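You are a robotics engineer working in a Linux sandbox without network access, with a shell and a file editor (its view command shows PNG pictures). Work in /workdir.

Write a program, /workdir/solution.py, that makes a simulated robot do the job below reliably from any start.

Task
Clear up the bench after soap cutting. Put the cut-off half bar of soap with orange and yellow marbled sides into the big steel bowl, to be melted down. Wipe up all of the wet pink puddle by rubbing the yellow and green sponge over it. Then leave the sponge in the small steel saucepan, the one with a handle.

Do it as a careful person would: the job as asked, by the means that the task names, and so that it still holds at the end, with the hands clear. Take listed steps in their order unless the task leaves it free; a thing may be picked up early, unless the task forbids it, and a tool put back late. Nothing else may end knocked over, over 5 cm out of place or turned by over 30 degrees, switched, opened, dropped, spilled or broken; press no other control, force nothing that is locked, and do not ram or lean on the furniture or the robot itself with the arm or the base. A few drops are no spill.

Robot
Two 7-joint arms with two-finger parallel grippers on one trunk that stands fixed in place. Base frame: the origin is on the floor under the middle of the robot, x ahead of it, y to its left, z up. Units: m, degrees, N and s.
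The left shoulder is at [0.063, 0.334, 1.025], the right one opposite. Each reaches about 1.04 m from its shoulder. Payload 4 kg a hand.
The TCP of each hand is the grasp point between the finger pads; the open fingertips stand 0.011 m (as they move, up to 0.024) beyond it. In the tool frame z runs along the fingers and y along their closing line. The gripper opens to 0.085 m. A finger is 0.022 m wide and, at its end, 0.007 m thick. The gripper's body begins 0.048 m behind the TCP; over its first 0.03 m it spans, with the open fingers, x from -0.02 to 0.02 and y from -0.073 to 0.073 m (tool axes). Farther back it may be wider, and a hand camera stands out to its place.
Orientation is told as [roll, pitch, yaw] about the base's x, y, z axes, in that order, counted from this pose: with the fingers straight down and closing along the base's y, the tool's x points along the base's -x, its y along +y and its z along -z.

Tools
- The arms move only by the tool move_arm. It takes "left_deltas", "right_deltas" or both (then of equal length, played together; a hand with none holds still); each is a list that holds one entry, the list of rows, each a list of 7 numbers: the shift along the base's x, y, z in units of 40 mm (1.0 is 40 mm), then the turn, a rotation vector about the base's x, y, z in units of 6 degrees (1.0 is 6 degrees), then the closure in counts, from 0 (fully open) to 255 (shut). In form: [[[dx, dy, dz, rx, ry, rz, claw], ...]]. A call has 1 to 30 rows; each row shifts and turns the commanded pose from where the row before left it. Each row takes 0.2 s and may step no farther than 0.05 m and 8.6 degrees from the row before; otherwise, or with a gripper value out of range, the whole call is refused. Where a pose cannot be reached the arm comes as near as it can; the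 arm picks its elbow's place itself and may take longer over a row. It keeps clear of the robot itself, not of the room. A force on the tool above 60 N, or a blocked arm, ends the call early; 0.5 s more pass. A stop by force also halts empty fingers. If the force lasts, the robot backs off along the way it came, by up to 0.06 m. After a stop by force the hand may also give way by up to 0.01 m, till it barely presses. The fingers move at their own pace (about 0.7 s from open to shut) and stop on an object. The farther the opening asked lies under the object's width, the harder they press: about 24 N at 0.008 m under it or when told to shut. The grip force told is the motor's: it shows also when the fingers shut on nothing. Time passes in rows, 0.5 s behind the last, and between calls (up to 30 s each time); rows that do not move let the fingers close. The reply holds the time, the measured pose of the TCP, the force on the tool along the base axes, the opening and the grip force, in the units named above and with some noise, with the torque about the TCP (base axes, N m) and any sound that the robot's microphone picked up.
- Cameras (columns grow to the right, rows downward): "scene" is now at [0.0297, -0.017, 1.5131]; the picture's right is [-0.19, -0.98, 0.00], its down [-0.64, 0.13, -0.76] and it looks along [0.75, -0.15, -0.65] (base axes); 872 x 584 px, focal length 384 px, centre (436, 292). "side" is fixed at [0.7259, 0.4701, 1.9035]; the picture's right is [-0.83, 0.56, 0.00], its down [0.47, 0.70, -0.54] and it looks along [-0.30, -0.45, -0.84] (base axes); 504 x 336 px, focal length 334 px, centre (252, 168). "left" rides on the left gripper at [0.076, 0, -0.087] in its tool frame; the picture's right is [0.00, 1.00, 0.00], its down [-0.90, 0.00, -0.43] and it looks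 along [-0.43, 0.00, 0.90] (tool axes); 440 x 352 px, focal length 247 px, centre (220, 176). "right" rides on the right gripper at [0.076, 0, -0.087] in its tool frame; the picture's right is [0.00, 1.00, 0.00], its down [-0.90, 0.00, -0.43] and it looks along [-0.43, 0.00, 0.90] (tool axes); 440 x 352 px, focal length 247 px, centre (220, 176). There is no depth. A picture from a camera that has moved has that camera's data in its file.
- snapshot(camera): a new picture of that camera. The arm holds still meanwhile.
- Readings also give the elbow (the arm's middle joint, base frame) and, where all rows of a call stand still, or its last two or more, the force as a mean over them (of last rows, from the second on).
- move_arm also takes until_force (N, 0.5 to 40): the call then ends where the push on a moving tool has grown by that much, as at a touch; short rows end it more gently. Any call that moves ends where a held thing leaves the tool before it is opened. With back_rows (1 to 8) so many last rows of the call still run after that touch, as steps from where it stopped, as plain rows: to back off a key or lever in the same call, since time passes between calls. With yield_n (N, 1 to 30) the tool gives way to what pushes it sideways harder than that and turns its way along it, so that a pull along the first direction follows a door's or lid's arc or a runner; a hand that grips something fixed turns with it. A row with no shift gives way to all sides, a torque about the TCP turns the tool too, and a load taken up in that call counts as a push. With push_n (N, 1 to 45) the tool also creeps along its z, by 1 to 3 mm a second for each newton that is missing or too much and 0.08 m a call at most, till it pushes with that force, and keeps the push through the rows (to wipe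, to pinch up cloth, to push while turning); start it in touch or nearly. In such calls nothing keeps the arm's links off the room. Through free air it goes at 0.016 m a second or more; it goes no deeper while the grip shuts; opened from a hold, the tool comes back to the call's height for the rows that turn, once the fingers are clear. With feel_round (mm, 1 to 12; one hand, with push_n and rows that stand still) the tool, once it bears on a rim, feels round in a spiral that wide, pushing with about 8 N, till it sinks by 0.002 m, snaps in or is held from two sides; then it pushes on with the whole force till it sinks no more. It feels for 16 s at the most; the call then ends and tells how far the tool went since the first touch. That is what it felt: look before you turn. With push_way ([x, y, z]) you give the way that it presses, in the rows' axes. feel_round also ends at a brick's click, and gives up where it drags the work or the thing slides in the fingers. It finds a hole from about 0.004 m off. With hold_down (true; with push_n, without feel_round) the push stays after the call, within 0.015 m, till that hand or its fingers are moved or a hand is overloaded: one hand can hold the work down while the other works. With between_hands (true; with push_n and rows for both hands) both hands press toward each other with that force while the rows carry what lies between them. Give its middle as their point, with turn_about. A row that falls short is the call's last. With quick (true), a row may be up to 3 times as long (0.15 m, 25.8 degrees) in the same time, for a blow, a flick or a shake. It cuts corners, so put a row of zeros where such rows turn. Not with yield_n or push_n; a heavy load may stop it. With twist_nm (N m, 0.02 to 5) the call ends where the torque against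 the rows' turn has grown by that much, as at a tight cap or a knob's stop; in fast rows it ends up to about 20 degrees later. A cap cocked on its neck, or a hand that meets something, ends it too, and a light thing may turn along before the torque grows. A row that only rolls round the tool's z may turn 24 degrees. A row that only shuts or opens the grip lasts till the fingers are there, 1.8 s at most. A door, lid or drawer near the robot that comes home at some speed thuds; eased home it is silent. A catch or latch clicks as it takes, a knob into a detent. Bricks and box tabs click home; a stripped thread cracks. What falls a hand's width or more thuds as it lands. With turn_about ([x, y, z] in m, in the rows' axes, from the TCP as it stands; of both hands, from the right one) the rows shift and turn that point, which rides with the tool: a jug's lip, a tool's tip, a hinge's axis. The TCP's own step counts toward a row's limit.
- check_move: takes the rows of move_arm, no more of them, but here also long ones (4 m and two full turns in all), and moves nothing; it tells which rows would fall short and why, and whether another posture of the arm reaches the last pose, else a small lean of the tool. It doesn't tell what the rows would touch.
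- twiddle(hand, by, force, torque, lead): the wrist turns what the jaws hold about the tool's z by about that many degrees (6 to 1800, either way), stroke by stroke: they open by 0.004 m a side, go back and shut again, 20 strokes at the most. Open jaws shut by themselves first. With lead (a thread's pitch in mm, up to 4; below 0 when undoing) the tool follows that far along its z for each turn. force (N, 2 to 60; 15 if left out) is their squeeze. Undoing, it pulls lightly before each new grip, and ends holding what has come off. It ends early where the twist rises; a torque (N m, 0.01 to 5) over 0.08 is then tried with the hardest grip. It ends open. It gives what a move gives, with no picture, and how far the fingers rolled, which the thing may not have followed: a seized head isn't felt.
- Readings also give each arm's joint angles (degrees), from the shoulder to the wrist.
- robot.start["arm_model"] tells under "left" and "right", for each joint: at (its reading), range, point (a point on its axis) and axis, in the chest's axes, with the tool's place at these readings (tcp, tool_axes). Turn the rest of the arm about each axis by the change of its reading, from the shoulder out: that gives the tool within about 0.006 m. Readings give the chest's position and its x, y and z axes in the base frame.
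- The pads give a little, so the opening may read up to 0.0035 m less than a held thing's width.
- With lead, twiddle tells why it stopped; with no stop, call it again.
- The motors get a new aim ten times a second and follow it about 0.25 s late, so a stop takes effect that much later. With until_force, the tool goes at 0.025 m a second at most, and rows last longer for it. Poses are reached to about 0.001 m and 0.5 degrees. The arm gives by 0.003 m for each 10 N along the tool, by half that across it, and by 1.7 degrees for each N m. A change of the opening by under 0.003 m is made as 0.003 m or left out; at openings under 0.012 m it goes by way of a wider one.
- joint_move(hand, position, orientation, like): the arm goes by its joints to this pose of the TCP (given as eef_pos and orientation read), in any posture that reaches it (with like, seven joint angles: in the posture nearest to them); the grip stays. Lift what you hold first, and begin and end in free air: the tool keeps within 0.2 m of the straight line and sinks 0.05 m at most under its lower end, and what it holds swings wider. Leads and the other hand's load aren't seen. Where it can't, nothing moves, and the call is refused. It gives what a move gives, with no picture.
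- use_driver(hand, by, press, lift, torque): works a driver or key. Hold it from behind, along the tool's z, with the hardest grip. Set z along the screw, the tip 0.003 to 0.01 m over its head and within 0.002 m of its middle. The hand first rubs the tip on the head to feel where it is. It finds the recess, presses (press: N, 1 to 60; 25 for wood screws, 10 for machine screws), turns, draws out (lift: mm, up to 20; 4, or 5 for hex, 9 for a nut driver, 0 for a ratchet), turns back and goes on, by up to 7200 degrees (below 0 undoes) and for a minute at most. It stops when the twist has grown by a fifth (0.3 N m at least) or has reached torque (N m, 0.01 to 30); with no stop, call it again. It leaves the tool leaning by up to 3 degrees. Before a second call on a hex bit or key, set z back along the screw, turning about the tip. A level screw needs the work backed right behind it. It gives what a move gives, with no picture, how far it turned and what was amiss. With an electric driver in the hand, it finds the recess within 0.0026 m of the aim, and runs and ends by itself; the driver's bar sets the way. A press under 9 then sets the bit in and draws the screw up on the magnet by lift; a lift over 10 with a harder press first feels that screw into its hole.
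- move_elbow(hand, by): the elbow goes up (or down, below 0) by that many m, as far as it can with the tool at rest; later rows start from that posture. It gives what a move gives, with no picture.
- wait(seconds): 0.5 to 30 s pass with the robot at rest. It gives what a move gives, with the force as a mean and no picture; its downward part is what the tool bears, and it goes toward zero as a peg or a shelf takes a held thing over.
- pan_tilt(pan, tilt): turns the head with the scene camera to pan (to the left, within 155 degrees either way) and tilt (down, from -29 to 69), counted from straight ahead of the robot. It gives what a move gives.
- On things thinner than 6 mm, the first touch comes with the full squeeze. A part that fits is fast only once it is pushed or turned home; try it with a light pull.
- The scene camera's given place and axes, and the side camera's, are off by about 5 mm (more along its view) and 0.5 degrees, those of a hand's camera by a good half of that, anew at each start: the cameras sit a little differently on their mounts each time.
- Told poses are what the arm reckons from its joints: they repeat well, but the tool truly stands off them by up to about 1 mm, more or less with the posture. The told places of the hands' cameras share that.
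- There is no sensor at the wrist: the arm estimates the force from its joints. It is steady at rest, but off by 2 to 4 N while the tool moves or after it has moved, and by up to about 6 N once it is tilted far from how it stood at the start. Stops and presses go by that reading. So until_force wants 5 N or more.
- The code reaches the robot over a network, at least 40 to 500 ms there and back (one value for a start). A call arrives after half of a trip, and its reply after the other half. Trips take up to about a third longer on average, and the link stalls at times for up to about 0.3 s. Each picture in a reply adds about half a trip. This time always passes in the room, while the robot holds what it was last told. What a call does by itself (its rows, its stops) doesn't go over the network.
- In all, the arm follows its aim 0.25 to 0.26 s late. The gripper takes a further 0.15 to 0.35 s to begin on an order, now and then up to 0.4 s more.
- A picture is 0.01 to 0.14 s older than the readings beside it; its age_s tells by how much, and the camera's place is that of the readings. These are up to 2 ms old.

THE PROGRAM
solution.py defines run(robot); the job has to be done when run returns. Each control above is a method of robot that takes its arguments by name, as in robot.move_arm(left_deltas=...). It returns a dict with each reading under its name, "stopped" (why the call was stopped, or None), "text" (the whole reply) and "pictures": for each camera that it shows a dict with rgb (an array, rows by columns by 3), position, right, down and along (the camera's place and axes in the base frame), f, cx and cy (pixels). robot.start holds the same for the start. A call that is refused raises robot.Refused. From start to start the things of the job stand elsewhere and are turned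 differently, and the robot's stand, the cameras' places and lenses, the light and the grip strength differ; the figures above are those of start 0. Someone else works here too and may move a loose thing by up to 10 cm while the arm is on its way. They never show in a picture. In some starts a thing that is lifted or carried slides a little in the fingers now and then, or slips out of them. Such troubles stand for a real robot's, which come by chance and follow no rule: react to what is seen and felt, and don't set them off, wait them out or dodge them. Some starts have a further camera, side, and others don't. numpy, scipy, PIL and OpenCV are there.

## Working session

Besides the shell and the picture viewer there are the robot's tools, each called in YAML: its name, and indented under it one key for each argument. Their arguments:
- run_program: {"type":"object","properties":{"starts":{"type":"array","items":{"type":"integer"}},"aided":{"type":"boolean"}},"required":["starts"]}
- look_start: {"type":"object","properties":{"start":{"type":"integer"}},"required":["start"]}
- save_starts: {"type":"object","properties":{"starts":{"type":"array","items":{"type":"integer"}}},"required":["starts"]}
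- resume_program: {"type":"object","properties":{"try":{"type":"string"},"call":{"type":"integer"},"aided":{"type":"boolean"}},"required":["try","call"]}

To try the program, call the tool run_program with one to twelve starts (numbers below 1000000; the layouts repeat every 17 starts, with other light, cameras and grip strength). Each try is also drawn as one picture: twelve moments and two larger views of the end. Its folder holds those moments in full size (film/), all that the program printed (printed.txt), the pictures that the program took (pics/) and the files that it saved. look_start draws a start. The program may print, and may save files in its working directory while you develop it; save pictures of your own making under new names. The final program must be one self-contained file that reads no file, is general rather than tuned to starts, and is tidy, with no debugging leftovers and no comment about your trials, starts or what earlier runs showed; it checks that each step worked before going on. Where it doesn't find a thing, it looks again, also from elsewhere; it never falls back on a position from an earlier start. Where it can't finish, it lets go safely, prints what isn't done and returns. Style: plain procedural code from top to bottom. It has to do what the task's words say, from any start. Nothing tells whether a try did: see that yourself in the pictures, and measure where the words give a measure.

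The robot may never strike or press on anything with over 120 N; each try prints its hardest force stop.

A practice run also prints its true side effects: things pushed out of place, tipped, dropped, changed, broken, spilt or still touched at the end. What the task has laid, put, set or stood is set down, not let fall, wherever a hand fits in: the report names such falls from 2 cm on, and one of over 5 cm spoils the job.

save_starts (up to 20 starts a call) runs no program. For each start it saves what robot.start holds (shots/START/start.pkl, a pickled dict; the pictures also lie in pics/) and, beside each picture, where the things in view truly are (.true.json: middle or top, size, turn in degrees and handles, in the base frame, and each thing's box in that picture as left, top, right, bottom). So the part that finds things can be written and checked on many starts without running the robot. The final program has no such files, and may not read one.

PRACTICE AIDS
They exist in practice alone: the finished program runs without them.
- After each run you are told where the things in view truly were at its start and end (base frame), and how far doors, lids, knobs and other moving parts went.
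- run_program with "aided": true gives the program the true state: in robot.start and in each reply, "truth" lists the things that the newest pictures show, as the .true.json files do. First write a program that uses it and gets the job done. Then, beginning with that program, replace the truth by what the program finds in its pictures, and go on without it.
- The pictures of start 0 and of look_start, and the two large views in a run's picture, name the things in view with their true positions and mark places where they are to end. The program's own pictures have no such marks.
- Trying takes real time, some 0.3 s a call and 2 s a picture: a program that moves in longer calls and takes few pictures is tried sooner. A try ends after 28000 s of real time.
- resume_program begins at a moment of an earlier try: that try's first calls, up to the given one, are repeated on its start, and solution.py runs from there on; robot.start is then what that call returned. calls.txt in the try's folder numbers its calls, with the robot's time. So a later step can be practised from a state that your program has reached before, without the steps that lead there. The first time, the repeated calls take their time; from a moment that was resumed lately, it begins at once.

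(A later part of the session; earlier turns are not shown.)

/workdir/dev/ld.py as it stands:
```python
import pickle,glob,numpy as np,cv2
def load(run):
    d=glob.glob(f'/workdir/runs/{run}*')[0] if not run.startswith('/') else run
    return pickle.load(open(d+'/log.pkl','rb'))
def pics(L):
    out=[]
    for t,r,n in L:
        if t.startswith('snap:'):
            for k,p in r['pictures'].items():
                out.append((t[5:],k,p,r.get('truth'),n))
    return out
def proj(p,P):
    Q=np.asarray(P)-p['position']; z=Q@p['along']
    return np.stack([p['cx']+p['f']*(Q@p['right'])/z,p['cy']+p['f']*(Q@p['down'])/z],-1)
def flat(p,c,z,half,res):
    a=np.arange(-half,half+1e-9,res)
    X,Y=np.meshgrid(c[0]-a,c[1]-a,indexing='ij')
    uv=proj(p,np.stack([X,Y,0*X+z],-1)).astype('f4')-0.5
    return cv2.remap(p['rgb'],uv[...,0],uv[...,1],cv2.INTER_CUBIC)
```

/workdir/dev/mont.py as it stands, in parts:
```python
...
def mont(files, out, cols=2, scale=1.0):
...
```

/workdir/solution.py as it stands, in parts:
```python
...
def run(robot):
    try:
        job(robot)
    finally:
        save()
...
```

run_program:
  starts: [1,3,7,9,11,12,13,14]
  aided: true

```text
start 1: the program ran to its end; ended at 89 s after 55 calls; force stops 0; side effects: none; picture: runs/007_start1/film.png
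truly, at the start (base frame, m): marbled soap half bar middle [0.431, 0.471, 0.879], turned -95.0 degrees; steel mixing bowl middle [0.57, 0.09, 0.922], turned -90.0 degrees; sponge middle [0.465, -0.142, 0.876]; milk pan middle [0.521, -0.418, 0.909], turned -142.0 degrees; tar soap bar middle [0.49, 0.267, 0.9], turned -90.0 degrees; tar soap bar middle [0.486, 0.261, 0.873], turned -90.0 degrees; plain soap bar middle [0.529, 0.423, 0.929], turned -90.0 degrees; charcoal soap bar middle [0.579, 0.349, 0.893], turned -90.0 degrees; plain soap bar middle [0.527, 0.44, 0.9], turned -90.0 degrees; plum soap bar middle [0.615, 0.352, 0.894], turned -90.0 degrees
truly, at the end (base frame, m): marbled soap half bar middle [0.57, 0.089, 0.883], turned -96.0 degrees; steel mixing bowl middle [0.57, 0.09, 0.922], turned -90.0 degrees; sponge middle [0.583, -0.374, 0.881]; milk pan middle [0.521, -0.418, 0.909], turned -142.0 degrees; plain soap bar middle [0.529, 0.423, 0.929], turned -90.0 degrees; plain soap bar middle [0.527, 0.44, 0.9], turned -90.0 degrees; clay soap bar middle [0.508, 0.564, 0.893], turned -90.0 degrees; clay soap bar middle [0.53, 0.564, 0.893], turned -90.0 degrees; rose soap bar middle [0.552, 0.565, 0.893], turned -90.0 degrees; plain soap bar middle [0.527, 0.441, 0.873], turned -90.0 degrees; rose soap bar middle [0.572, 0.564, 0.892], turned -90.0 degrees; sage soap bar middle [0.595, 0.46, 0.893], turned -90.0 degrees; rose soap bar middle [0.595, 0.564, 0.892], turned -90.0 degrees; sage soap bar middle [0.619, 0.459, 0.893], turned -90.0 degrees; rose soap bar middle [0.621, 0.565, 0.893], turned -90.0 degrees; charcoal soap bar middle [0.579, 0.349, 0.893], turned -90.0 degrees
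truly, parts that move: press ram slides from 0 (shut) to 38 (open) mm: -0 at the start, -0 to -0 on the way, -0 at the end; press lever turns from 0 (shut) to 90 (open) degrees: -0 at the start, -0 to -0 on the way, -0 at the end

start 3: the program ran to its end; ended at 89 s after 55 calls; force stops 0; side effects: none; picture: runs/007_start3/film.png
truly, at the start (base frame, m): marbled soap half bar middle [0.436, 0.47, 0.879], turned -120.0 degrees; steel mixing bowl middle [0.57, 0.09, 0.922], turned -90.0 degrees; sponge middle [0.54, -0.275, 0.876]; milk pan middle [0.505, -0.604, 0.909], turned -154.0 degrees; tar soap bar middle [0.49, 0.267, 0.9], turned -90.0 degrees; tar soap bar middle [0.486, 0.261, 0.873], turned -90.0 degrees; charcoal soap bar middle [0.58, 0.349, 0.893], turned -90.0 degrees; plain soap bar middle [0.529, 0.423, 0.929], turned -90.0 degrees
truly, at the end (base frame, m): marbled soap half bar middle [0.57, 0.09, 0.883], turned -121.0 degrees; steel mixing bowl middle [0.57, 0.09, 0.922], turned -90.0 degrees; sponge middle [0.575, -0.574, 0.881]; milk pan middle [0.505, -0.604, 0.909], turned -154.0 degrees; plain soap bar middle [0.529, 0.423, 0.929], turned -90.0 degrees; plain soap bar middle [0.527, 0.44, 0.9], turned -90.0 degrees; clay soap bar middle [0.508, 0.564, 0.893], turned -90.0 degrees; clay soap bar middle [0.53, 0.564, 0.893], turned -90.0 degrees; rose soap bar middle [0.552, 0.565, 0.893], turned -90.0 degrees; plain soap bar middle [0.527, 0.441, 0.873], turned -90.0 degrees; rose soap bar middle [0.572, 0.564, 0.892], turned -90.0 degrees; sage soap bar middle [0.595, 0.46, 0.893], turned -90.0 degrees; rose soap bar middle [0.595, 0.564, 0.892], turned -90.0 degrees; sage soap bar middle [0.619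, 0.459, 0.893], turned -90.0 degrees; rose soap bar middle [0.621, 0.565, 0.893], turned -90.0 degrees; charcoal soap bar middle [0.58, 0.349, 0.893], turned -90.0 degrees
truly, parts that move: press ram slides from 0 (shut) to 38 (open) mm: -0 at the start, -0 to -0 on the way, -0 at the end; press lever turns from 0 (shut) to 90 (open) degrees: -0 at the start, -0 to -0 on the way, -0 at the end; kitchen scale tare button slides from 0 (shut) to 2 (open) mm: -0 at the start, -0 to -0 on the way, -0 at the end

start 7: the program ran to its end; ended at 90 s after 55 calls; force stops 0; side effects: none; picture: runs/007_start7/film.png
truly, at the start (base frame, m): marbled soap half bar middle [0.528, 0.395, 0.879], turned -92.0 degrees; steel mixing bowl middle [0.67, 0.04, 0.922], turned -90.0 degrees; sponge middle [0.549, -0.24, 0.876]; milk pan middle [0.705, -0.513, 0.909], turned 86.0 degrees; tar soap bar middle [0.59, 0.217, 0.9], turned -90.0 degrees; tar soap bar middle [0.586, 0.211, 0.873], turned -90.0 degrees
truly, at the end (base frame, m): marbled soap half bar middle [0.672, 0.04, 0.883], turned -93.0 degrees; steel mixing bowl middle [0.67, 0.04, 0.922], turned -90.0 degrees; sponge middle [0.696, -0.586, 0.881]; milk pan middle [0.705, -0.513, 0.909], turned 86.0 degrees; clay soap bar middle [0.608, 0.514, 0.893], turned -90.0 degrees; plain soap bar middle [0.629, 0.373, 0.929], turned -90.0 degrees; clay soap bar middle [0.63, 0.514, 0.893], turned -90.0 degrees; plain soap bar middle [0.627, 0.39, 0.9], turned -90.0 degrees; rose soap bar middle [0.652, 0.515, 0.893], turned -90.0 degrees; rose soap bar middle [0.672, 0.514, 0.892], turned -90.0 degrees; plain soap bar middle [0.627, 0.391, 0.873], turned -90.0 degrees; rose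 soap bar middle [0.695, 0.514, 0.892], turned -90.0 degrees; sage soap bar middle [0.695, 0.41, 0.893], turned -90.0 degrees; rose soap bar middle [0.721, 0.515, 0.893], turned -90.0 degrees
truly, parts that move: press ram slides from 0 (shut) to 38 (open) mm: -0 at the start, -0 to -0 on the way, -0 at the end; press lever turns from 0 (shut) to 90 (open) degrees: -0 at the start, -0 to -0 on the way, -0 at the end; kitchen scale tare button slides from 0 (shut) to 2 (open) mm: -0 at the start, -0 to -0 on the way, -0 at the end; pink pigment pump slides from 0 (shut) to 13 (open) mm: -0 at the start, -0 to -0 on the way, -0 at the end

start 9: the program ran to its end; ended at 86 s after 55 calls; force stops 0; side effects: none; picture: runs/007_start9/film.png
truly, at the start (base frame, m): marbled soap half bar middle [0.496, 0.459, 0.879], turned -90.0 degrees; steel mixing bowl middle [0.62, 0.14, 0.922], turned -90.0 degrees; sponge middle [0.634, -0.244, 0.876]; milk pan middle [0.529, -0.533, 0.909], turned -119.0 degrees; tar soap bar middle [0.54, 0.317, 0.9], turned -90.0 degrees; tar soap bar middle [0.536, 0.311, 0.873], turned -90.0 degrees
truly, at the end (base frame, m): marbled soap half bar middle [0.62, 0.14, 0.883], turned -91.0 degrees; steel mixing bowl middle [0.62, 0.14, 0.922], turned -90.0 degrees; sponge middle [0.567, -0.471, 0.881]; milk pan middle [0.529, -0.533, 0.909], turned -119.0 degrees; plain soap bar middle [0.579, 0.473, 0.929], turned -90.0 degrees; plain soap bar middle [0.577, 0.49, 0.9], turned -90.0 degrees; clay soap bar middle [0.558, 0.614, 0.893], turned -90.0 degrees; plain soap bar middle [0.577, 0.491, 0.873], turned -90.0 degrees; clay soap bar middle [0.58, 0.614, 0.893], turned -90.0 degrees; tar soap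 bar middle [0.54, 0.317, 0.9], turned -90.0 degrees; rose soap bar middle [0.602, 0.615, 0.893], turned -90.0 degrees; sage soap bar middle [0.645, 0.51, 0.893], turned -90.0 degrees; rose soap bar middle [0.622, 0.614, 0.892], turned -90.0 degrees; charcoal soap bar middle [0.63, 0.399, 0.893], turned -90.0 degrees; tar soap bar middle [0.536, 0.311, 0.873], turned -90.0 degrees; sage soap bar middle [0.669, 0.509, 0.893], turned -90.0 degrees
truly, parts that move: press ram slides from 0 (shut) to 38 (open) mm: -0 at the start, -0 to -0 on the way, -0 at the end; press lever turns from 0 (shut) to 90 (open) degrees: -0 at the start, -0 to -0 on the way, -0 at the end; kitchen scale tare button slides from 0 (shut) to 2 (open) mm: -0 at the start, -0 to -0 on the way, -0 at the end

start 11: the program ran to its end; ended at 96 s after 55 calls; force stops 0; side effects: none; picture: runs/007_start11/film.png
truly, at the start (base frame, m): marbled soap half bar middle [0.438, 0.613, 0.879], turned 78.0 degrees; steel mixing bowl middle [0.57, 0.14, 0.922], turned -90.0 degrees; sponge middle [0.439, -0.139, 0.876]; milk pan middle [0.498, -0.438, 0.909], turned -45.0 degrees; tar soap bar middle [0.49, 0.317, 0.9], turned -90.0 degrees; tar soap bar middle [0.486, 0.311, 0.873], turned -90.0 degrees; plain soap bar middle [0.529, 0.473, 0.929], turned -90.0 degrees; charcoal soap bar middle [0.579, 0.399, 0.893], turned -90.0 degrees; plum soap bar middle [0.615, 0.402, 0.894], turned -90.0 degrees; plain soap bar middle [0.527, 0.49, 0.9], turned -90.0 degrees; butter soap bar middle [0.644, 0.396, 0.894], turned -90.0 degrees; plain soap bar middle [0.527, 0.491, 0.873], turned -90.0 degrees; butter soap bar middle [0.675, 0.399, 0.894], turned -90.0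 degrees; sage soap bar middle [0.595, 0.51, 0.893], turned -90.0 degrees
truly, at the end (base frame, m): marbled soap half bar middle [0.569, 0.14, 0.883], turned 77.0 degrees; steel mixing bowl middle [0.57, 0.14, 0.922], turned -90.0 degrees; sponge middle [0.448, -0.384, 0.881]; milk pan middle [0.498, -0.438, 0.909], turned -45.0 degrees; plain soap bar middle [0.529, 0.473, 0.929], turned -90.0 degrees; plain soap bar middle [0.527, 0.49, 0.9], turned -90.0 degrees; clay soap bar middle [0.508, 0.614, 0.893], turned -90.0 degrees; plain soap bar middle [0.527, 0.491, 0.873], turned -90.0 degrees; clay soap bar middle [0.53, 0.614, 0.893], turned -90.0 degrees; rose soap bar middle [0.552, 0.615, 0.893], turned -90.0 degrees; tar soap bar middle [0.49, 0.317, 0.9], turned -90.0 degrees; sage soap bar middle [0.595, 0.51, 0.893], turned -90.0 degrees; charcoal soap bar middle [0.579, 0.399, 0.893], turned -90.0 degrees; rose soap bar middle [0.572, 0.614, 0.892], turned -90.0 degrees; sage soap bar middle [0.619, 0.509, 0.893], turned -90.0 degrees; rose soap bar middle [0.595, 0.614, 0.892], turned -90.0 degrees
truly, parts that move: press ram slides from 0 (shut) to 38 (open) mm: -0 at the start, -0 to -0 on the way, -0 at the end; press lever turns from 0 (shut) to 90 (open) degrees: -0 at the start, -0 to -0 on the way, -0 at the end; kitchen scale tare button slides from 0 (shut) to 2 (open) mm: -0 at the start, -0 to -0 on the way, -0 at the end

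start 12: the program ran to its end; ended at 83 s after 55 calls; force stops 0; side effects: none; picture: runs/007_start12/film.png
truly, at the start (base frame, m): marbled soap half bar middle [0.546, 0.459, 0.879], turned -90.0 degrees; steel mixing bowl middle [0.67, 0.14, 0.922], turned -90.0 degrees; sponge middle [0.576, -0.094, 0.876]; milk pan middle [0.547, -0.323, 0.909], turned -88.0 degrees; tar soap bar middle [0.59, 0.317, 0.9], turned -90.0 degrees
truly, at the end (base frame, m): marbled soap half bar middle [0.669, 0.139, 0.883], turned -90.0 degrees; steel mixing bowl middle [0.67, 0.14, 0.922], turned -90.0 degrees; sponge middle [0.547, -0.249, 0.881]; milk pan middle [0.547, -0.323, 0.909], turned -88.0 degrees; plain soap bar middle [0.629, 0.473, 0.929], turned -90.0 degrees; plain soap bar middle [0.627, 0.49, 0.9], turned -90.0 degrees; clay soap bar middle [0.608, 0.614, 0.893], turned -90.0 degrees; plain soap bar middle [0.627, 0.491, 0.873], turned -90.0 degrees; tar soap bar middle [0.59, 0.317, 0.9], turned -90.0 degrees; clay soap bar middle [0.63, 0.614, 0.893], turned -90.0 degrees; rose soap bar middle [0.652, 0.615, 0.893], turned -90.0 degrees; tar soap bar middle [0.586, 0.311, 0.873], turned -90.0 degrees; sage soap bar middle [0.695, 0.51, 0.893], turned -90.0 degrees; rose soap bar middle [0.672, 0.614, 0.892], turned -90.0 degrees; charcoal soap bar middle [0.68, 0.399, 0.893], turned -90.0 degrees; rose soap bar middle [0.695, 0.614, 0.892], turned -90.0 degrees
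truly, parts that move: press ram slides from 0 (shut) to 38 (open) mm: -0 at the start, -0 to -0 on the way, -0 at the end; press lever turns from 0 (shut) to 90 (open) degrees: -0 at the start, -0 to -0 on the way, -0 at the end; kitchen scale tare button slides from 0 (shut) to 2 (open) mm: -0 at the start, -0 to -0 on the way, -0 at the end

start 13: the program ran to its end; ended at 104 s after 55 calls; force stops 0; side effects: none; picture: runs/007_start13/film.png
truly, at the start (base frame, m): marbled soap half bar middle [0.451, 0.447, 0.879], turned -88.0 degrees; steel mixing bowl middle [0.527, 0.06, 0.922], turned -84.0 degrees; sponge middle [0.455, -0.181, 0.876]; milk pan middle [0.532, -0.476, 0.909], turned -10.0 degrees; tar soap bar middle [0.49, 0.267, 0.9], turned -90.0 degrees; tar soap bar middle [0.486, 0.261, 0.873], turned -90.0 degrees; charcoal soap bar middle [0.58, 0.349, 0.893], turned -90.0 degrees; plain soap bar middle [0.529, 0.423, 0.929], turned -90.0 degrees
truly, at the end (base frame, m): marbled soap half bar middle [0.532, 0.064, 0.883], turned -91.0 degrees; steel mixing bowl middle [0.528, 0.061, 0.922], turned -84.0 degrees; sponge middle [0.459, -0.46, 0.881]; milk pan middle [0.532, -0.476, 0.909], turned -10.0 degrees; plain soap bar middle [0.531, 0.423, 0.929], turned -90.0 degrees; plain soap bar middle [0.527, 0.44, 0.9], turned -90.0 degrees; clay soap bar middle [0.508, 0.564, 0.893], turned -90.0 degrees; clay soap bar middle [0.53, 0.564, 0.893], turned -90.0 degrees; rose soap bar middle [0.552, 0.565, 0.893], turned -90.0 degrees; plain soap bar middle [0.527, 0.441, 0.873], turned -90.0 degrees; rose soap bar middle [0.572, 0.564, 0.892], turned -90.0 degrees; sage soap bar middle [0.595, 0.46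, 0.893], turned -90.0 degrees; rose soap bar middle [0.595, 0.564, 0.892], turned -90.0 degrees; sage soap bar middle [0.619, 0.459, 0.893], turned -90.0 degrees; rose soap bar middle [0.621, 0.565, 0.893], turned -90.0 degrees; charcoal soap bar middle [0.58, 0.349, 0.893], turned -90.0 degrees
truly, parts that move: press ram slides from 0 (shut) to 38 (open) mm: -0 at the start, -0 to -0 on the way, -0 at the end; press lever turns from 0 (shut) to 90 (open) degrees: -0 at the start, -0 to -0 on the way, -0 at the end; kitchen scale tare button slides from 0 (shut) to 2 (open) mm: -0 at the start, -0 to -0 on the way, -0 at the end

start 14: the program ran to its end; ended at 77 s after 55 calls; force stops 0; side effects: none; picture: runs/007_start14/film.png
truly, at the start (base frame, m): marbled soap half bar middle [0.521, 0.419, 0.879], turned 87.0 degrees; steel mixing bowl middle [0.67, 0.09, 0.922], turned -90.0 degrees; sponge middle [0.549, -0.142, 0.876]; milk pan middle [0.612, -0.407, 0.909], turned 141.0 degrees; tar soap bar middle [0.59, 0.267, 0.9], turned -90.0 degrees; tar soap bar middle [0.586, 0.261, 0.873], turned -90.0 degrees
truly, at the end (base frame, m): marbled soap half bar middle [0.537, 0.481, 0.879], turned 87.0 degrees; steel mixing bowl middle [0.67, 0.09, 0.922], turned -90.0 degrees; sponge middle [0.669, -0.457, 0.881]; milk pan middle [0.612, -0.407, 0.909], turned 141.0 degrees; plain soap bar middle [0.629, 0.423, 0.929], turned -90.0 degrees; clay soap bar middle [0.608, 0.564, 0.893], turned -90.0 degrees; plain soap bar middle [0.627, 0.44, 0.9], turned -90.0 degrees; clay soap bar middle [0.63, 0.564, 0.893], turned -90.0 degrees; plain soap bar middle [0.627, 0.441, 0.873], turned -90.0 degrees; rose soap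 bar middle [0.652, 0.565, 0.893], turned -90.0 degrees; rose soap bar middle [0.672, 0.564, 0.892], turned -90.0 degrees; tar soap bar middle [0.59, 0.267, 0.9], turned -90.0 degrees; sage soap bar middle [0.695, 0.46, 0.893], turned -90.0 degrees; rose soap bar middle [0.695, 0.564, 0.892], turned -90.0 degrees; charcoal soap bar middle [0.68, 0.349, 0.893], turned -90.0 degrees; sage soap bar middle [0.719, 0.459, 0.893], turned -90.0 degrees
truly, parts that move: press ram slides from 0 (shut) to 38 (open) mm: -0 at the start, -0 to -0 on the way, -0 at the end; press lever turns from 0 (shut) to 90 (open) degrees: -0 at the start, -0 to -0 on the way, -0 at the end; kitchen scale tare button slides from 0 (shut) to 2 (open) mm: -0 at the start, -0 to -0 on the way, -0 at the end; pink pigment pump slides from 0 (shut) to 13 (open) mm: -0 at the start, -0 to -0 on the way, -0 at the end
```

```bash
cd /workdir; python3 - <<'E'
import sys; sys.path.insert(0,'dev')
from ld import *
for t,k,p,tr,n in pics(load('007_start14'))[:8]:
    print(t,n['t'],n['left_eef_pos'],n['left_width'],[x['centre'] for x in tr if 'marbled' in x['name']])
E
sed -e 's/  */ /g' runs/007_start14/out.txt | sed -n 3,11p | cut -c1-170; echo;  sed -e 's/  */ /g' runs/007_start13/out.txt | sed -n 6,14p | cut -c1-170; echo; sed -e 's/  */ /g' runs/007_start12/out.txt | tail -17 | cut -c1-170 | grep -v STOPPED
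```

```text
survey25 7.4 [0.3999, 0.5001, 1.2001] 0.0851 [[0.521, 0.419, 0.879]]
survey-25 9.1 [0.3999, 0.5001, 1.2001] 0.0851 [[0.521, 0.419, 0.879]]
soapA 10.9 [0.549, 0.4067, 1.0592] 0.0851 [[0.521, 0.419, 0.879]]
soapB 12.0 [0.4926, 0.4309, 1.0611] 0.0851 [[0.521, 0.419, 0.879]]
soapnear 14.5 [0.5132, 0.4001, 0.9801] 0.0364 [[0.521, 0.419, 0.879]]
soapin 18.3 [0.513, 0.401, 0.9018] 0.0364 [[0.537, 0.481, 0.879]]
bowl 24.4 [0.661, 0.0712, 1.0604] 0.0 [[0.537, 0.481, 0.879]]
bowldone 31.7 [0.6622, 0.0717, 1.0788] 0.0444 [[0.537, 0.481, 0.879]]
move left [0.549 0.407 1.06 ] 67 -> [0.549, 0.4067, 1.0592] [0.0, -0.1, 66.9] F [0.6, -0.6, -0.2] w 0.0851 0.0 t 10.9 [-14. 26. -8. 70. 4. 84. 119.]
move left [0.493 0.431 1.06 ] 67 -> [0.4926, 0.4309, 1.0611] [-0.3, -0.1, 67.1] F [0.6, -1.2, -0.4] w 0.0851 0.1 t 12.0 [-19. 19. -8. 81. 2. 80. 124.]
grip 0.036 0.0364 0.2 13.6 [0.7, -0.7, -0.7]
move left [0.513 0.401 0.98 ] 67 -> [0.5132, 0.4001, 0.9801] [0.0, 0.1, 67.1] F [-0.1, -1.4, 0.6] w 0.0364 0.0 t 14.5 [-15. 24. -8. 89. 4. 68. 119.]
move left [0.513 0.401 0.902] 67 -> [0.513, 0.401, 0.9018] [-0.1, 0.1, 67.0] F [0.0, -1.2, 1.6] w 0.0364 0.1 t 18.3 [-15. 29. -8. 96. 5. 55. 118.]
grip 0 0.0 31.3 19.7 [0.0, -1.2, 1.6]
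move left [0.513 0.401 1.05 ] 67 -> [0.5134, 0.4008, 1.0502] [0.1, 0.0, 67.1] F [0.3, -0.5, -0.1] w 0.0 31.4 t 21.3 [-16. 21. -10. 80. 4. 80. 119.]
move left [0.662 0.072 1.06 ] 67 -> [0.661, 0.0712, 1.0604] [-5.2, -0.4, 66.9] F [0.3, -0.5, -0.4] w 0.0 31.2 t 24.4 [ 21. 50. -11. 27. 9. 98. 87.]
move left [0.662 0.072 0.93 ] 67 -> [0.6627, 0.0723, 0.9303] [-0.4, 0.4, 66.8] F [0.7, -0.5, 0.9] w 0.0 31.4 t 26.1 [ 19. 55. -11. 42. 9. 84. 86.]

move left [0.445 0.428 0.98 ] 72 -> [0.4444, 0.4279, 0.9791] [0.5, 0.1, 72.2] F [-0.9, -0.2, 0.9] w 0.0364 0.0 t 21.0 [-19. 16. -6. 100. 2. 64. 120.]
move left [0.445 0.428 0.902] 72 -> [0.445, 0.428, 0.9026] [-0.2, 0.2, 72.1] F [-0.9, 0.0, 0.8] w 0.0364 0.1 t 25.6 [-19. 22. -6. 108. 3. 50. 120.]
grip 0 0.0216 28.9 27.7 [-1.0, -0.6, 0.2]
move left [0.445 0.428 1.05 ] 72 -> [0.4447, 0.4276, 1.0507] [0.0, 0.1, 72.1] F [-0.1, -0.9, -1.1] w 0.0216 28.9 t 29.6 [-20. 13. -7. 91. 2. 76. 121.]
move left [0.521 0.041 1.06 ] 72 -> [0.5204, 0.0417, 1.0591] [0.1, -0.1, 72.2] F [0.0, 0.4, -0.2] w 0.0216 29.3 t 33.2 [ 24. 34. -17. 58. 9. 89. 70.]
move left [0.521 0.041 0.93 ] 72 -> [0.5207, 0.0415, 0.9308] [0.0, 0.0, 72.1] F [-1.3, -1.2, 1.4] w 0.0216 28.8 t 35.8 [ 23. 38. -16. 75. 11. 68. 68.]
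STOPPED stopped in row 3 (left hand): the force on the tool changed by as much as was asked; the commanded pose now lies on the row's line, as far along as the tool got
move left [0.521 0.041 0.895] 72 -> [0.521, 0.0413, 0.9276] [0.0, -0.2, 72.1] F [-1.2, -0.8, -1.0] w 0.0216 29.2 t 37.2 [ 23. 38. -16. 75. 11. 68. 68.]
grip 0.045 0.0448 0.1 38.9 [-1.0, -0.8, -0.5]

move right [ 0.576 -0.094 0.894] -257 -> [0.5763, -0.093, 0.8933] [0.1, -0.1, 103.4] F [-0.9, 0.8, 2.3] w 0.0852 0.1 t 51.7 [ 34. 43. 18. 73. -14. 66. -91.]
grip 0.042 0.0444 6.2 53.3 [-1.0, 0.8, 4.9]
move right [ 0.576 -0.094 1. ] -257 -> [0.5745, -0.0942, 0.9973] [0.1, 0.3, 102.9] F [1.6, 0.4, -0.5] w 0.044 4.9 t 55.1 [ 34. 38. 20. 62. -12. 82. -94.]
move right [ 0.643 -0.12 1. ] 90 -> [0.6431, -0.1192, 0.9996] [0.1, -0.4, 90.0] F [-0.9, -0.8, 1.0] w 0.044 5.4 t 56.1 [ 27. 47. 22. 45. -16. 90. -102.]
move right [ 0.643 -0.1 0.915] 90 -> [0.6439, -0.101, 0.9159] [0.1, 0.1, 90.0] F [1.9, -0.3, 2.0] w 0.044 5.2 t 57.1 [ 30. 50. 21. 54. -16. 78. -102.]
move right [ 0.643 -0.1 0.885] 90 -> [0.644, -0.0999, 0.8994] [0.1, 0.1, 90.0] F [-0.7, 0.0, 4.0] w 0.0444 6.1 t 59.1 [ 30. 51. 21. 55. -17. 76. -102.]
wipe [0.6454, -0.1001, 0.8943] [2.0, -0.4, 6.5] 0.0448 7.1 None
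move right [ 0.643 -0.1 1. ] 90 -> [0.6405, -0.1005, 0.9966] [0.1, 0.2, 89.9] F [1.7, 0.1, -0.3] w 0.044 5.2 t 66.9 [ 29. 48. 21. 43. -15. 91. -104.]
move right [ 0.548 -0.248 1.04 ] 120 -> [0.5481, -0.2471, 1.039] [0.4, 0.2, 119.7] F [-0.2, 0.3, 0.1] w 0.044 5.0 t 69.0 [ 20. 26. 17. 74. -7. 81. -64.]
move right [ 0.548 -0.248 0.99 ] 120 -> [0.5478, -0.2481, 0.9898] [0.0, -0.1, 120.2] F [0.8, 0.5, 0.9] w 0.044 5.5 t 70.3 [ 19. 28. 16. 81. -8. 72. -62.]
move right [ 0.548 -0.248 0.885] 120 -> [0.5483, -0.2481, 0.9043] [0.0, -0.1, 120.2] F [-1.5, -0.1, 3.6] w 0.0444 5.7 t 75.0 [ 19. 33. 15. 89. -10. 59. -61.]
move right [ 0.548 -0.248 0.91 ] 120 -> [0.5479, -0.2492, 0.9101] [0.0, -0.1, 119.7] F [-0.7, -0.8, -1.0] w 0.044 4.9 t 76.5 [ 19. 32. 15. 89. -10. 60. -61.]
grip 0.075 0.0748 0.1 77.9 [-0.6, -0.6, -0.9]
move right [ 0.548 -0.248 1.06 ] 120 -> [0.5473, -0.2474, 1.0605] [-0.2, -0.1, 120.1] F [-0.4, 0.6, 0.3] w 0.0748 0.1 t 80.1 [ 19. 26. 16. 71. -7. 84. -64.]
move right [ 0.4 -0.5 1.2] 120 -> [0.3999, -0.4998, 1.1995] [-0.3, -0.1, 120.1] F [-2.3, -0.9, 0.8] w 0.0748 0.1 t 82.6 [ -7. 10. 26. 68. -5. 103. -28.]
```

```bash
cd /workdir; python3 - <<'E'
import sys; sys.path.insert(0,'dev')
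from ld import *; from mont import mont
ims=[]
for t,k,p,tr,n in pics(load('007_start13')):
    if t in('soapin','bowl','bowldone'):
        print(t,[x for x in tr if 'marbled' in x['name']]); ims.append(p['rgb'][...,::-1])
for t,k,p,tr,n in pics(load('007_start14')):
    if t in('soapin',): ims.append(p['rgb'][...,::-1])
for s in (1,3,7,9,11,12,13,14):
    L=pics(load('007_start%d/'%s)); P={t:p for t,k,p,tr,n in L}
    c=[n['right_eef_pos'] for t,k,p,tr,n in L if t=='puddleA'][0]
    a=flat(P['survey-25'],[c[0],c[1]-0.03],0.86,0.07,0.0008); b=flat(P['end'],[c[0],c[1]-0.03],0.86,0.07,0.0008)
    ims.append(cv2.resize(np.hstack([a,b])[...,::-1],(440,220)))
mont(ims[:4],'dev/a.png',4,1); mont(ims[4:],'dev/b.png',4,1)
cv2.imwrite('dev/m1.png',np.vstack([cv2.imread('dev/a.png'),cv2.imread('dev/b.png')]))
E
```

```text
soapin [{'name': 'marbled soap half bar', 'centre': [0.463, 0.475, 0.879], 'size': [0.094, 0.051, 0.039], 'yaw': -88.0, 'tilt': 0, 'foot_top_z': [0.86, 0.899]}]
bowl [{'name': 'marbled soap half bar', 'centre': [0.536, 0.089, 1.036], 'size': [0.094, 0.051, 0.039], 'yaw': -88.0, 'tilt': 0, 'foot_top_z': [1.016, 1.055]}]
bowldone [{'name': 'marbled soap half bar', 'centre': [0.532, 0.064, 0.883], 'size': [0.094, 0.051, 0.039], 'yaw': -91.0, 'tilt': 0, 'foot_top_z': [0.864, 0.903]}]Traceback (most recent call last):
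  File "<stdin>", line 10, in <module>
  File "/workdir/dev/ld.py", line 4, in load
    return pickle.load(open(d+'/log.pkl','rb'))
                       ~~~~^^^^^^^^^^^^^^^^^^^
FileNotFoundError: [Errno 2] No such file or directory: '/workdir/runs/007_start1/film/log.pkl'
```

View /workdir/dev/m1.png

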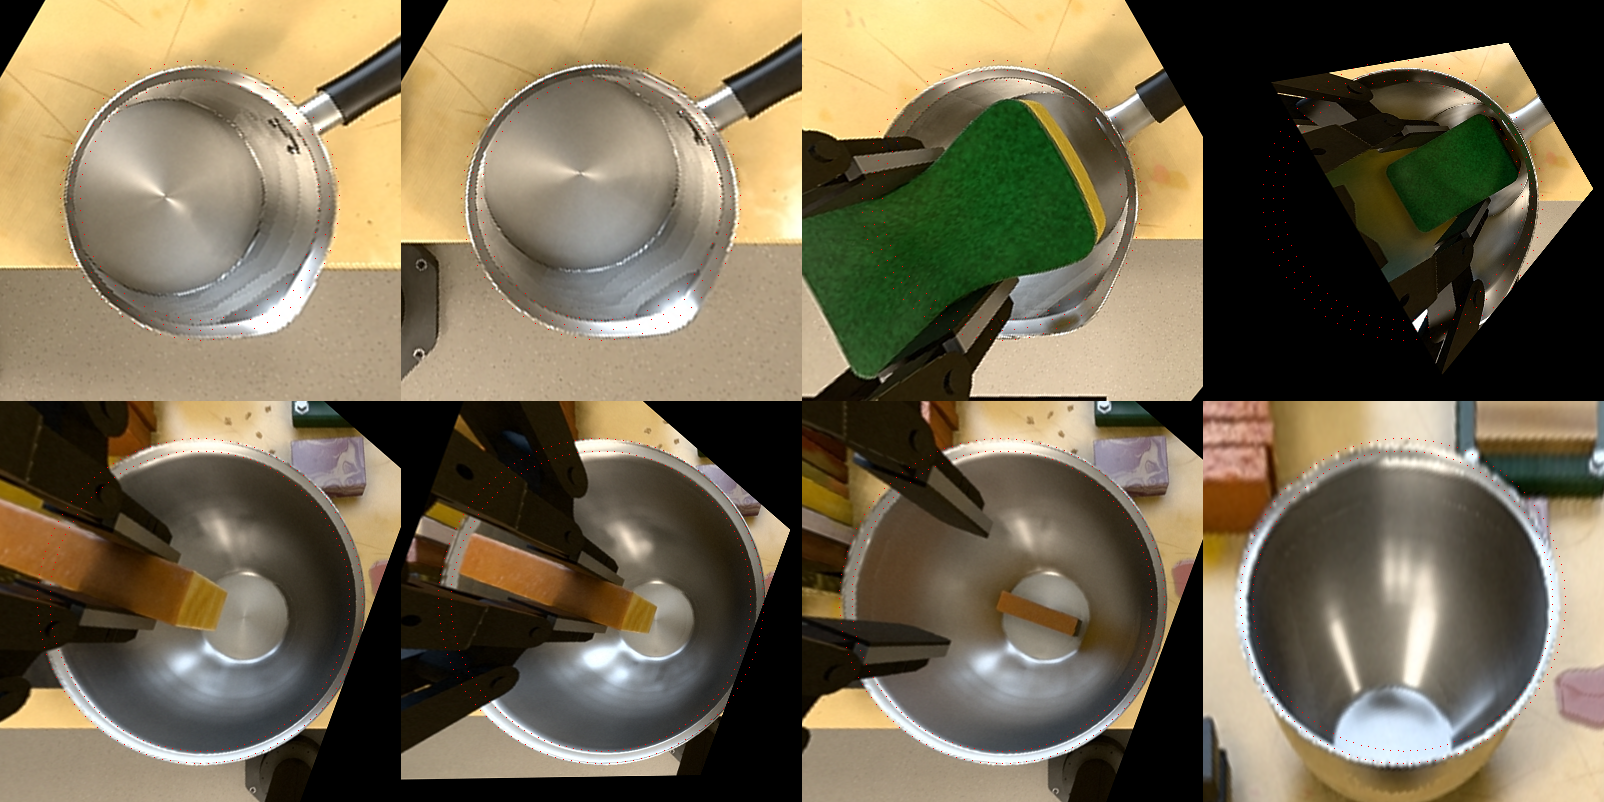

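```bash
cd /workdir; python3 - <<'E'
s=open('dev/ld.py').read()
s=s.replace("d=glob.glob(f'/workdir/runs/{run}*')[0] if not run.startswith('/') else run","d=(glob.glob(f'/workdir/runs/{run}')+glob.glob(f'/workdir/runs/{run}*'))[0] if not run.startswith('/') else run")
open('dev/ld.py','w').write(s)
E
python3 - <<'E'
import sys; sys.path.insert(0,'dev')
from ld import *; from mont import mont
ims=[]
for t,k,p,tr,n in pics(load('007_start13')):
    if t in('soapin','bowl','bowldone'):
        ims.append(p['rgb'][...,::-1])
for t,k,p,tr,n in pics(load('007_start14')):
    if t in('soapin',): ims.append(p['rgb'][...,::-1])
for s in (1,3,7,9,11,12,13,14):
    L=pics(load('007_start%d'%s)); P={t:p for t,k,p,tr,n in L}
    c=[n['right_eef_pos'] for t,k,p,tr,n in L if t=='puddleA'][0]
    a=flat(P['survey-25'],[c[0],c[1]-0.03],0.86,0.07,0.0008); b=flat(P['end'],[c[0],c[1]-0.03],0.86,0.07,0.0008)
    ims.append(cv2.resize(np.hstack([a,b])[...,::-1],(440,220)))
mont(ims[:4],'dev/a.png',4,1); mont(ims[4:],'dev/b.png',4,1)
cv2.imwrite('dev/m1.png',np.vstack([cv2.imread('dev/a.png'),cv2.imread('dev/b.png')]))
E
```

```text
(no output)
```

View /workdir/dev/m1.png

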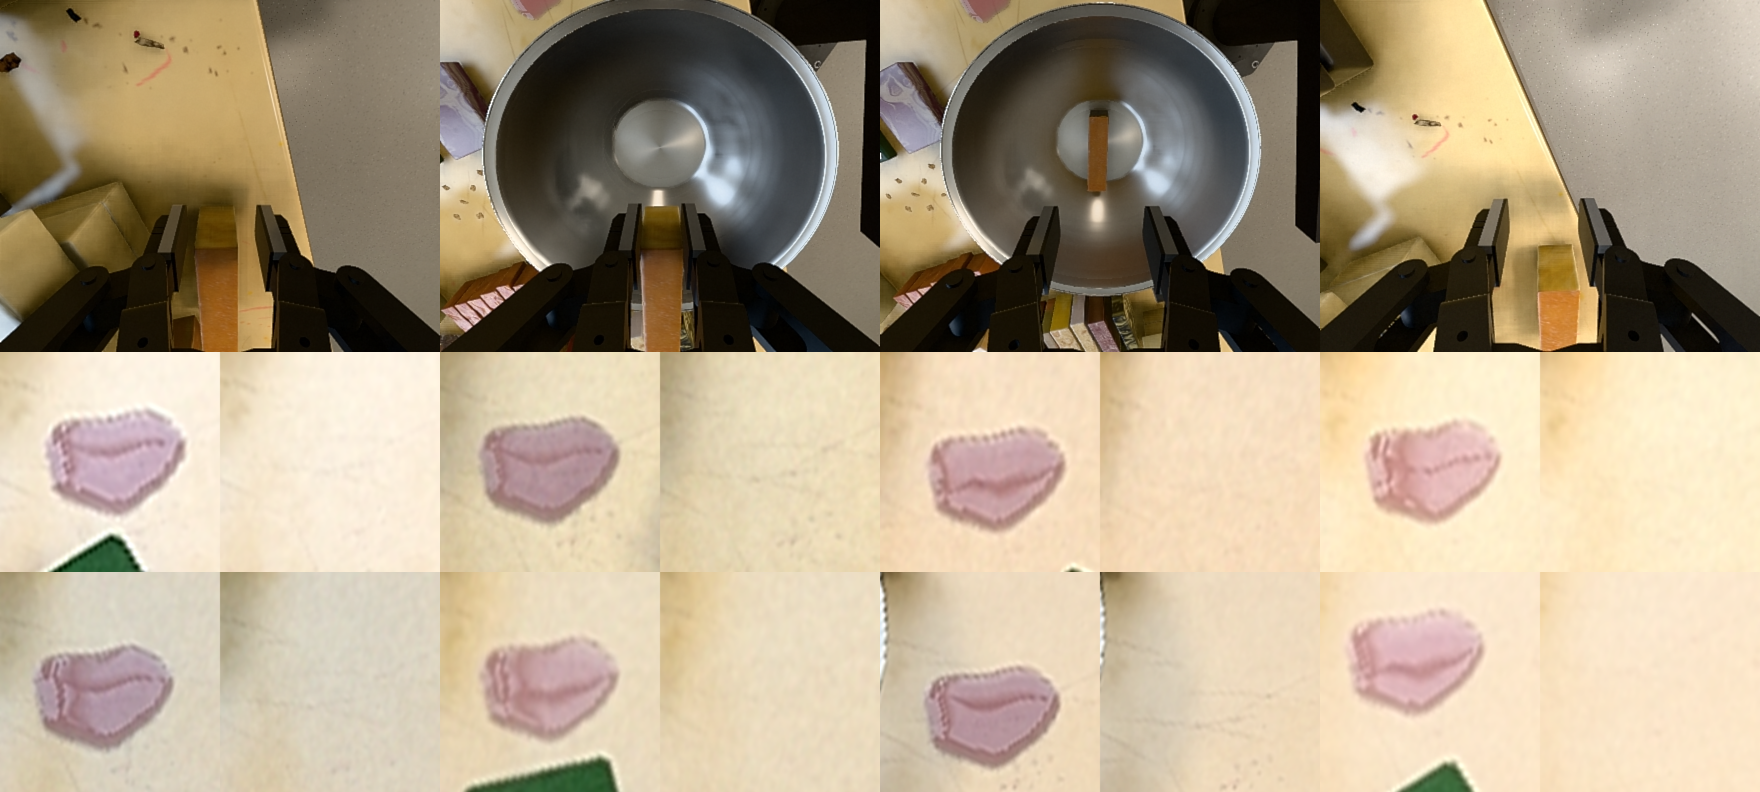

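```bash
cd /workdir; cat > dev/st.py <<'E'
import numpy as np, cv2
from ld import *
def stereo(a,b,block=5):
    base=b['position']-a['position']; B=np.linalg.norm(base); ex=base/B
    ez=np.array([0,0,-1.0]); ez=ez-ex*(ez@ex); ez/=np.linalg.norm(ez); ey=np.cross(ez,ex)
    f=250.; W,H=620,330; cx=380; cy=70
    U,V=np.meshgrid((np.arange(W)-cx)/f,(np.arange(H)-cy)/f)
    rays=U[...,None]*ex+V[...,None]*ey+ez
    ims=[];ok=[]
    for p in (a,b):
        uv=(proj(p,p['position']+rays)-0.5).astype('f4')
        ims.append(cv2.remap(p['rgb'],uv[...,0],uv[...,1],cv2.INTER_CUBIC))
        m=np.ones(p['rgb'].shape[:2],'u1'); m[205:,:150]=0; m[205:,290:]=0; m[340:]=0
        ok.append(cv2.remap(m,uv[...,0],uv[...,1],cv2.INTER_NEAREST)>0)
    sg=cv2.StereoSGBM_create(0,128,block,P1=8*3*block**2,P2=32*3*block**2,disp12MaxDiff=1,uniquenessRatio=10,speckleWindowSize=100,speckleRange=2,preFilterCap=63,mode=cv2.STEREO_SGBM_MODE_HH)
    d=sg.compute(ims[0],ims[1])/16.
    good=(d>1)&ok[0]
    col=np.clip(np.round(np.arange(W)-d).astype(int),0,W-1)
    good&=np.take_along_axis(ok[1],col,1)
    P=a['position']+rays*(f*B/np.maximum(d,1))[...,None]
    return P,good,ims[0]
E
python3 - <<'E'
import sys,time; sys.path.insert(0,'dev')
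from st import *; from mont import mont
ims=[]
for s in (1,3,7,9,11,12,13,14):
    L=pics(load('007_start%d'%s)); P={t:p for t,k,p,tr,n in L}
    o=[]
    for nm in ('soap','sponge','puddle'):
        t0=time.time(); Q,g,im=stereo(P[nm+'A'],P[nm+'B']); dt=time.time()-t0
        z=Q[...,2][g]; z=z[(z>0.7)&(z<1)]
        h,e=np.histogram(z,np.arange(0.7,1,0.001)); h=np.convolve(h,np.ones(7),'same'); m=e[h.argmax()]; m=np.median(z[abs(z-m)<0.008]); o.append(round(m,4))
        if s in (3,13,14) or (s==9):
          if nm!='puddle':
            v=cv2.applyColorMap(np.clip((Q[...,2]-0.84)/0.12*255,0,255).astype('u1'),cv2.COLORMAP_TURBO); v[~g]=0
            ims+= [im[:,160:,::-1],v[:,160:]]
    print(s,o,dt)
mont(ims,'dev/m1.png',4,0.95)
E
```

```text
1 [np.float64(0.8609), np.float64(0.8639), np.float64(0.8634)] 0.10699677467346191
3 [np.float64(0.861), np.float64(0.8657), np.float64(0.8654)] 0.10084891319274902
7 [np.float64(0.8579), np.float64(0.8572), np.float64(0.855)] 0.10364651679992676
9 [np.float64(0.8556), np.float64(0.8597), np.float64(0.8589)] 0.1020655632019043
11 [np.float64(0.8594), np.float64(0.8593), np.float64(0.8604)] 0.11535501480102539
12 [np.float64(0.8613), np.float64(0.8633), np.float64(0.8533)] 0.10325980186462402
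13 [np.float64(0.8572), np.float64(0.8612), np.float64(0.8613)] 0.10381555557250977
14 [np.float64(0.8571), np.float64(0.8588), np.float64(0.8696)] 0.11086392402648926
```

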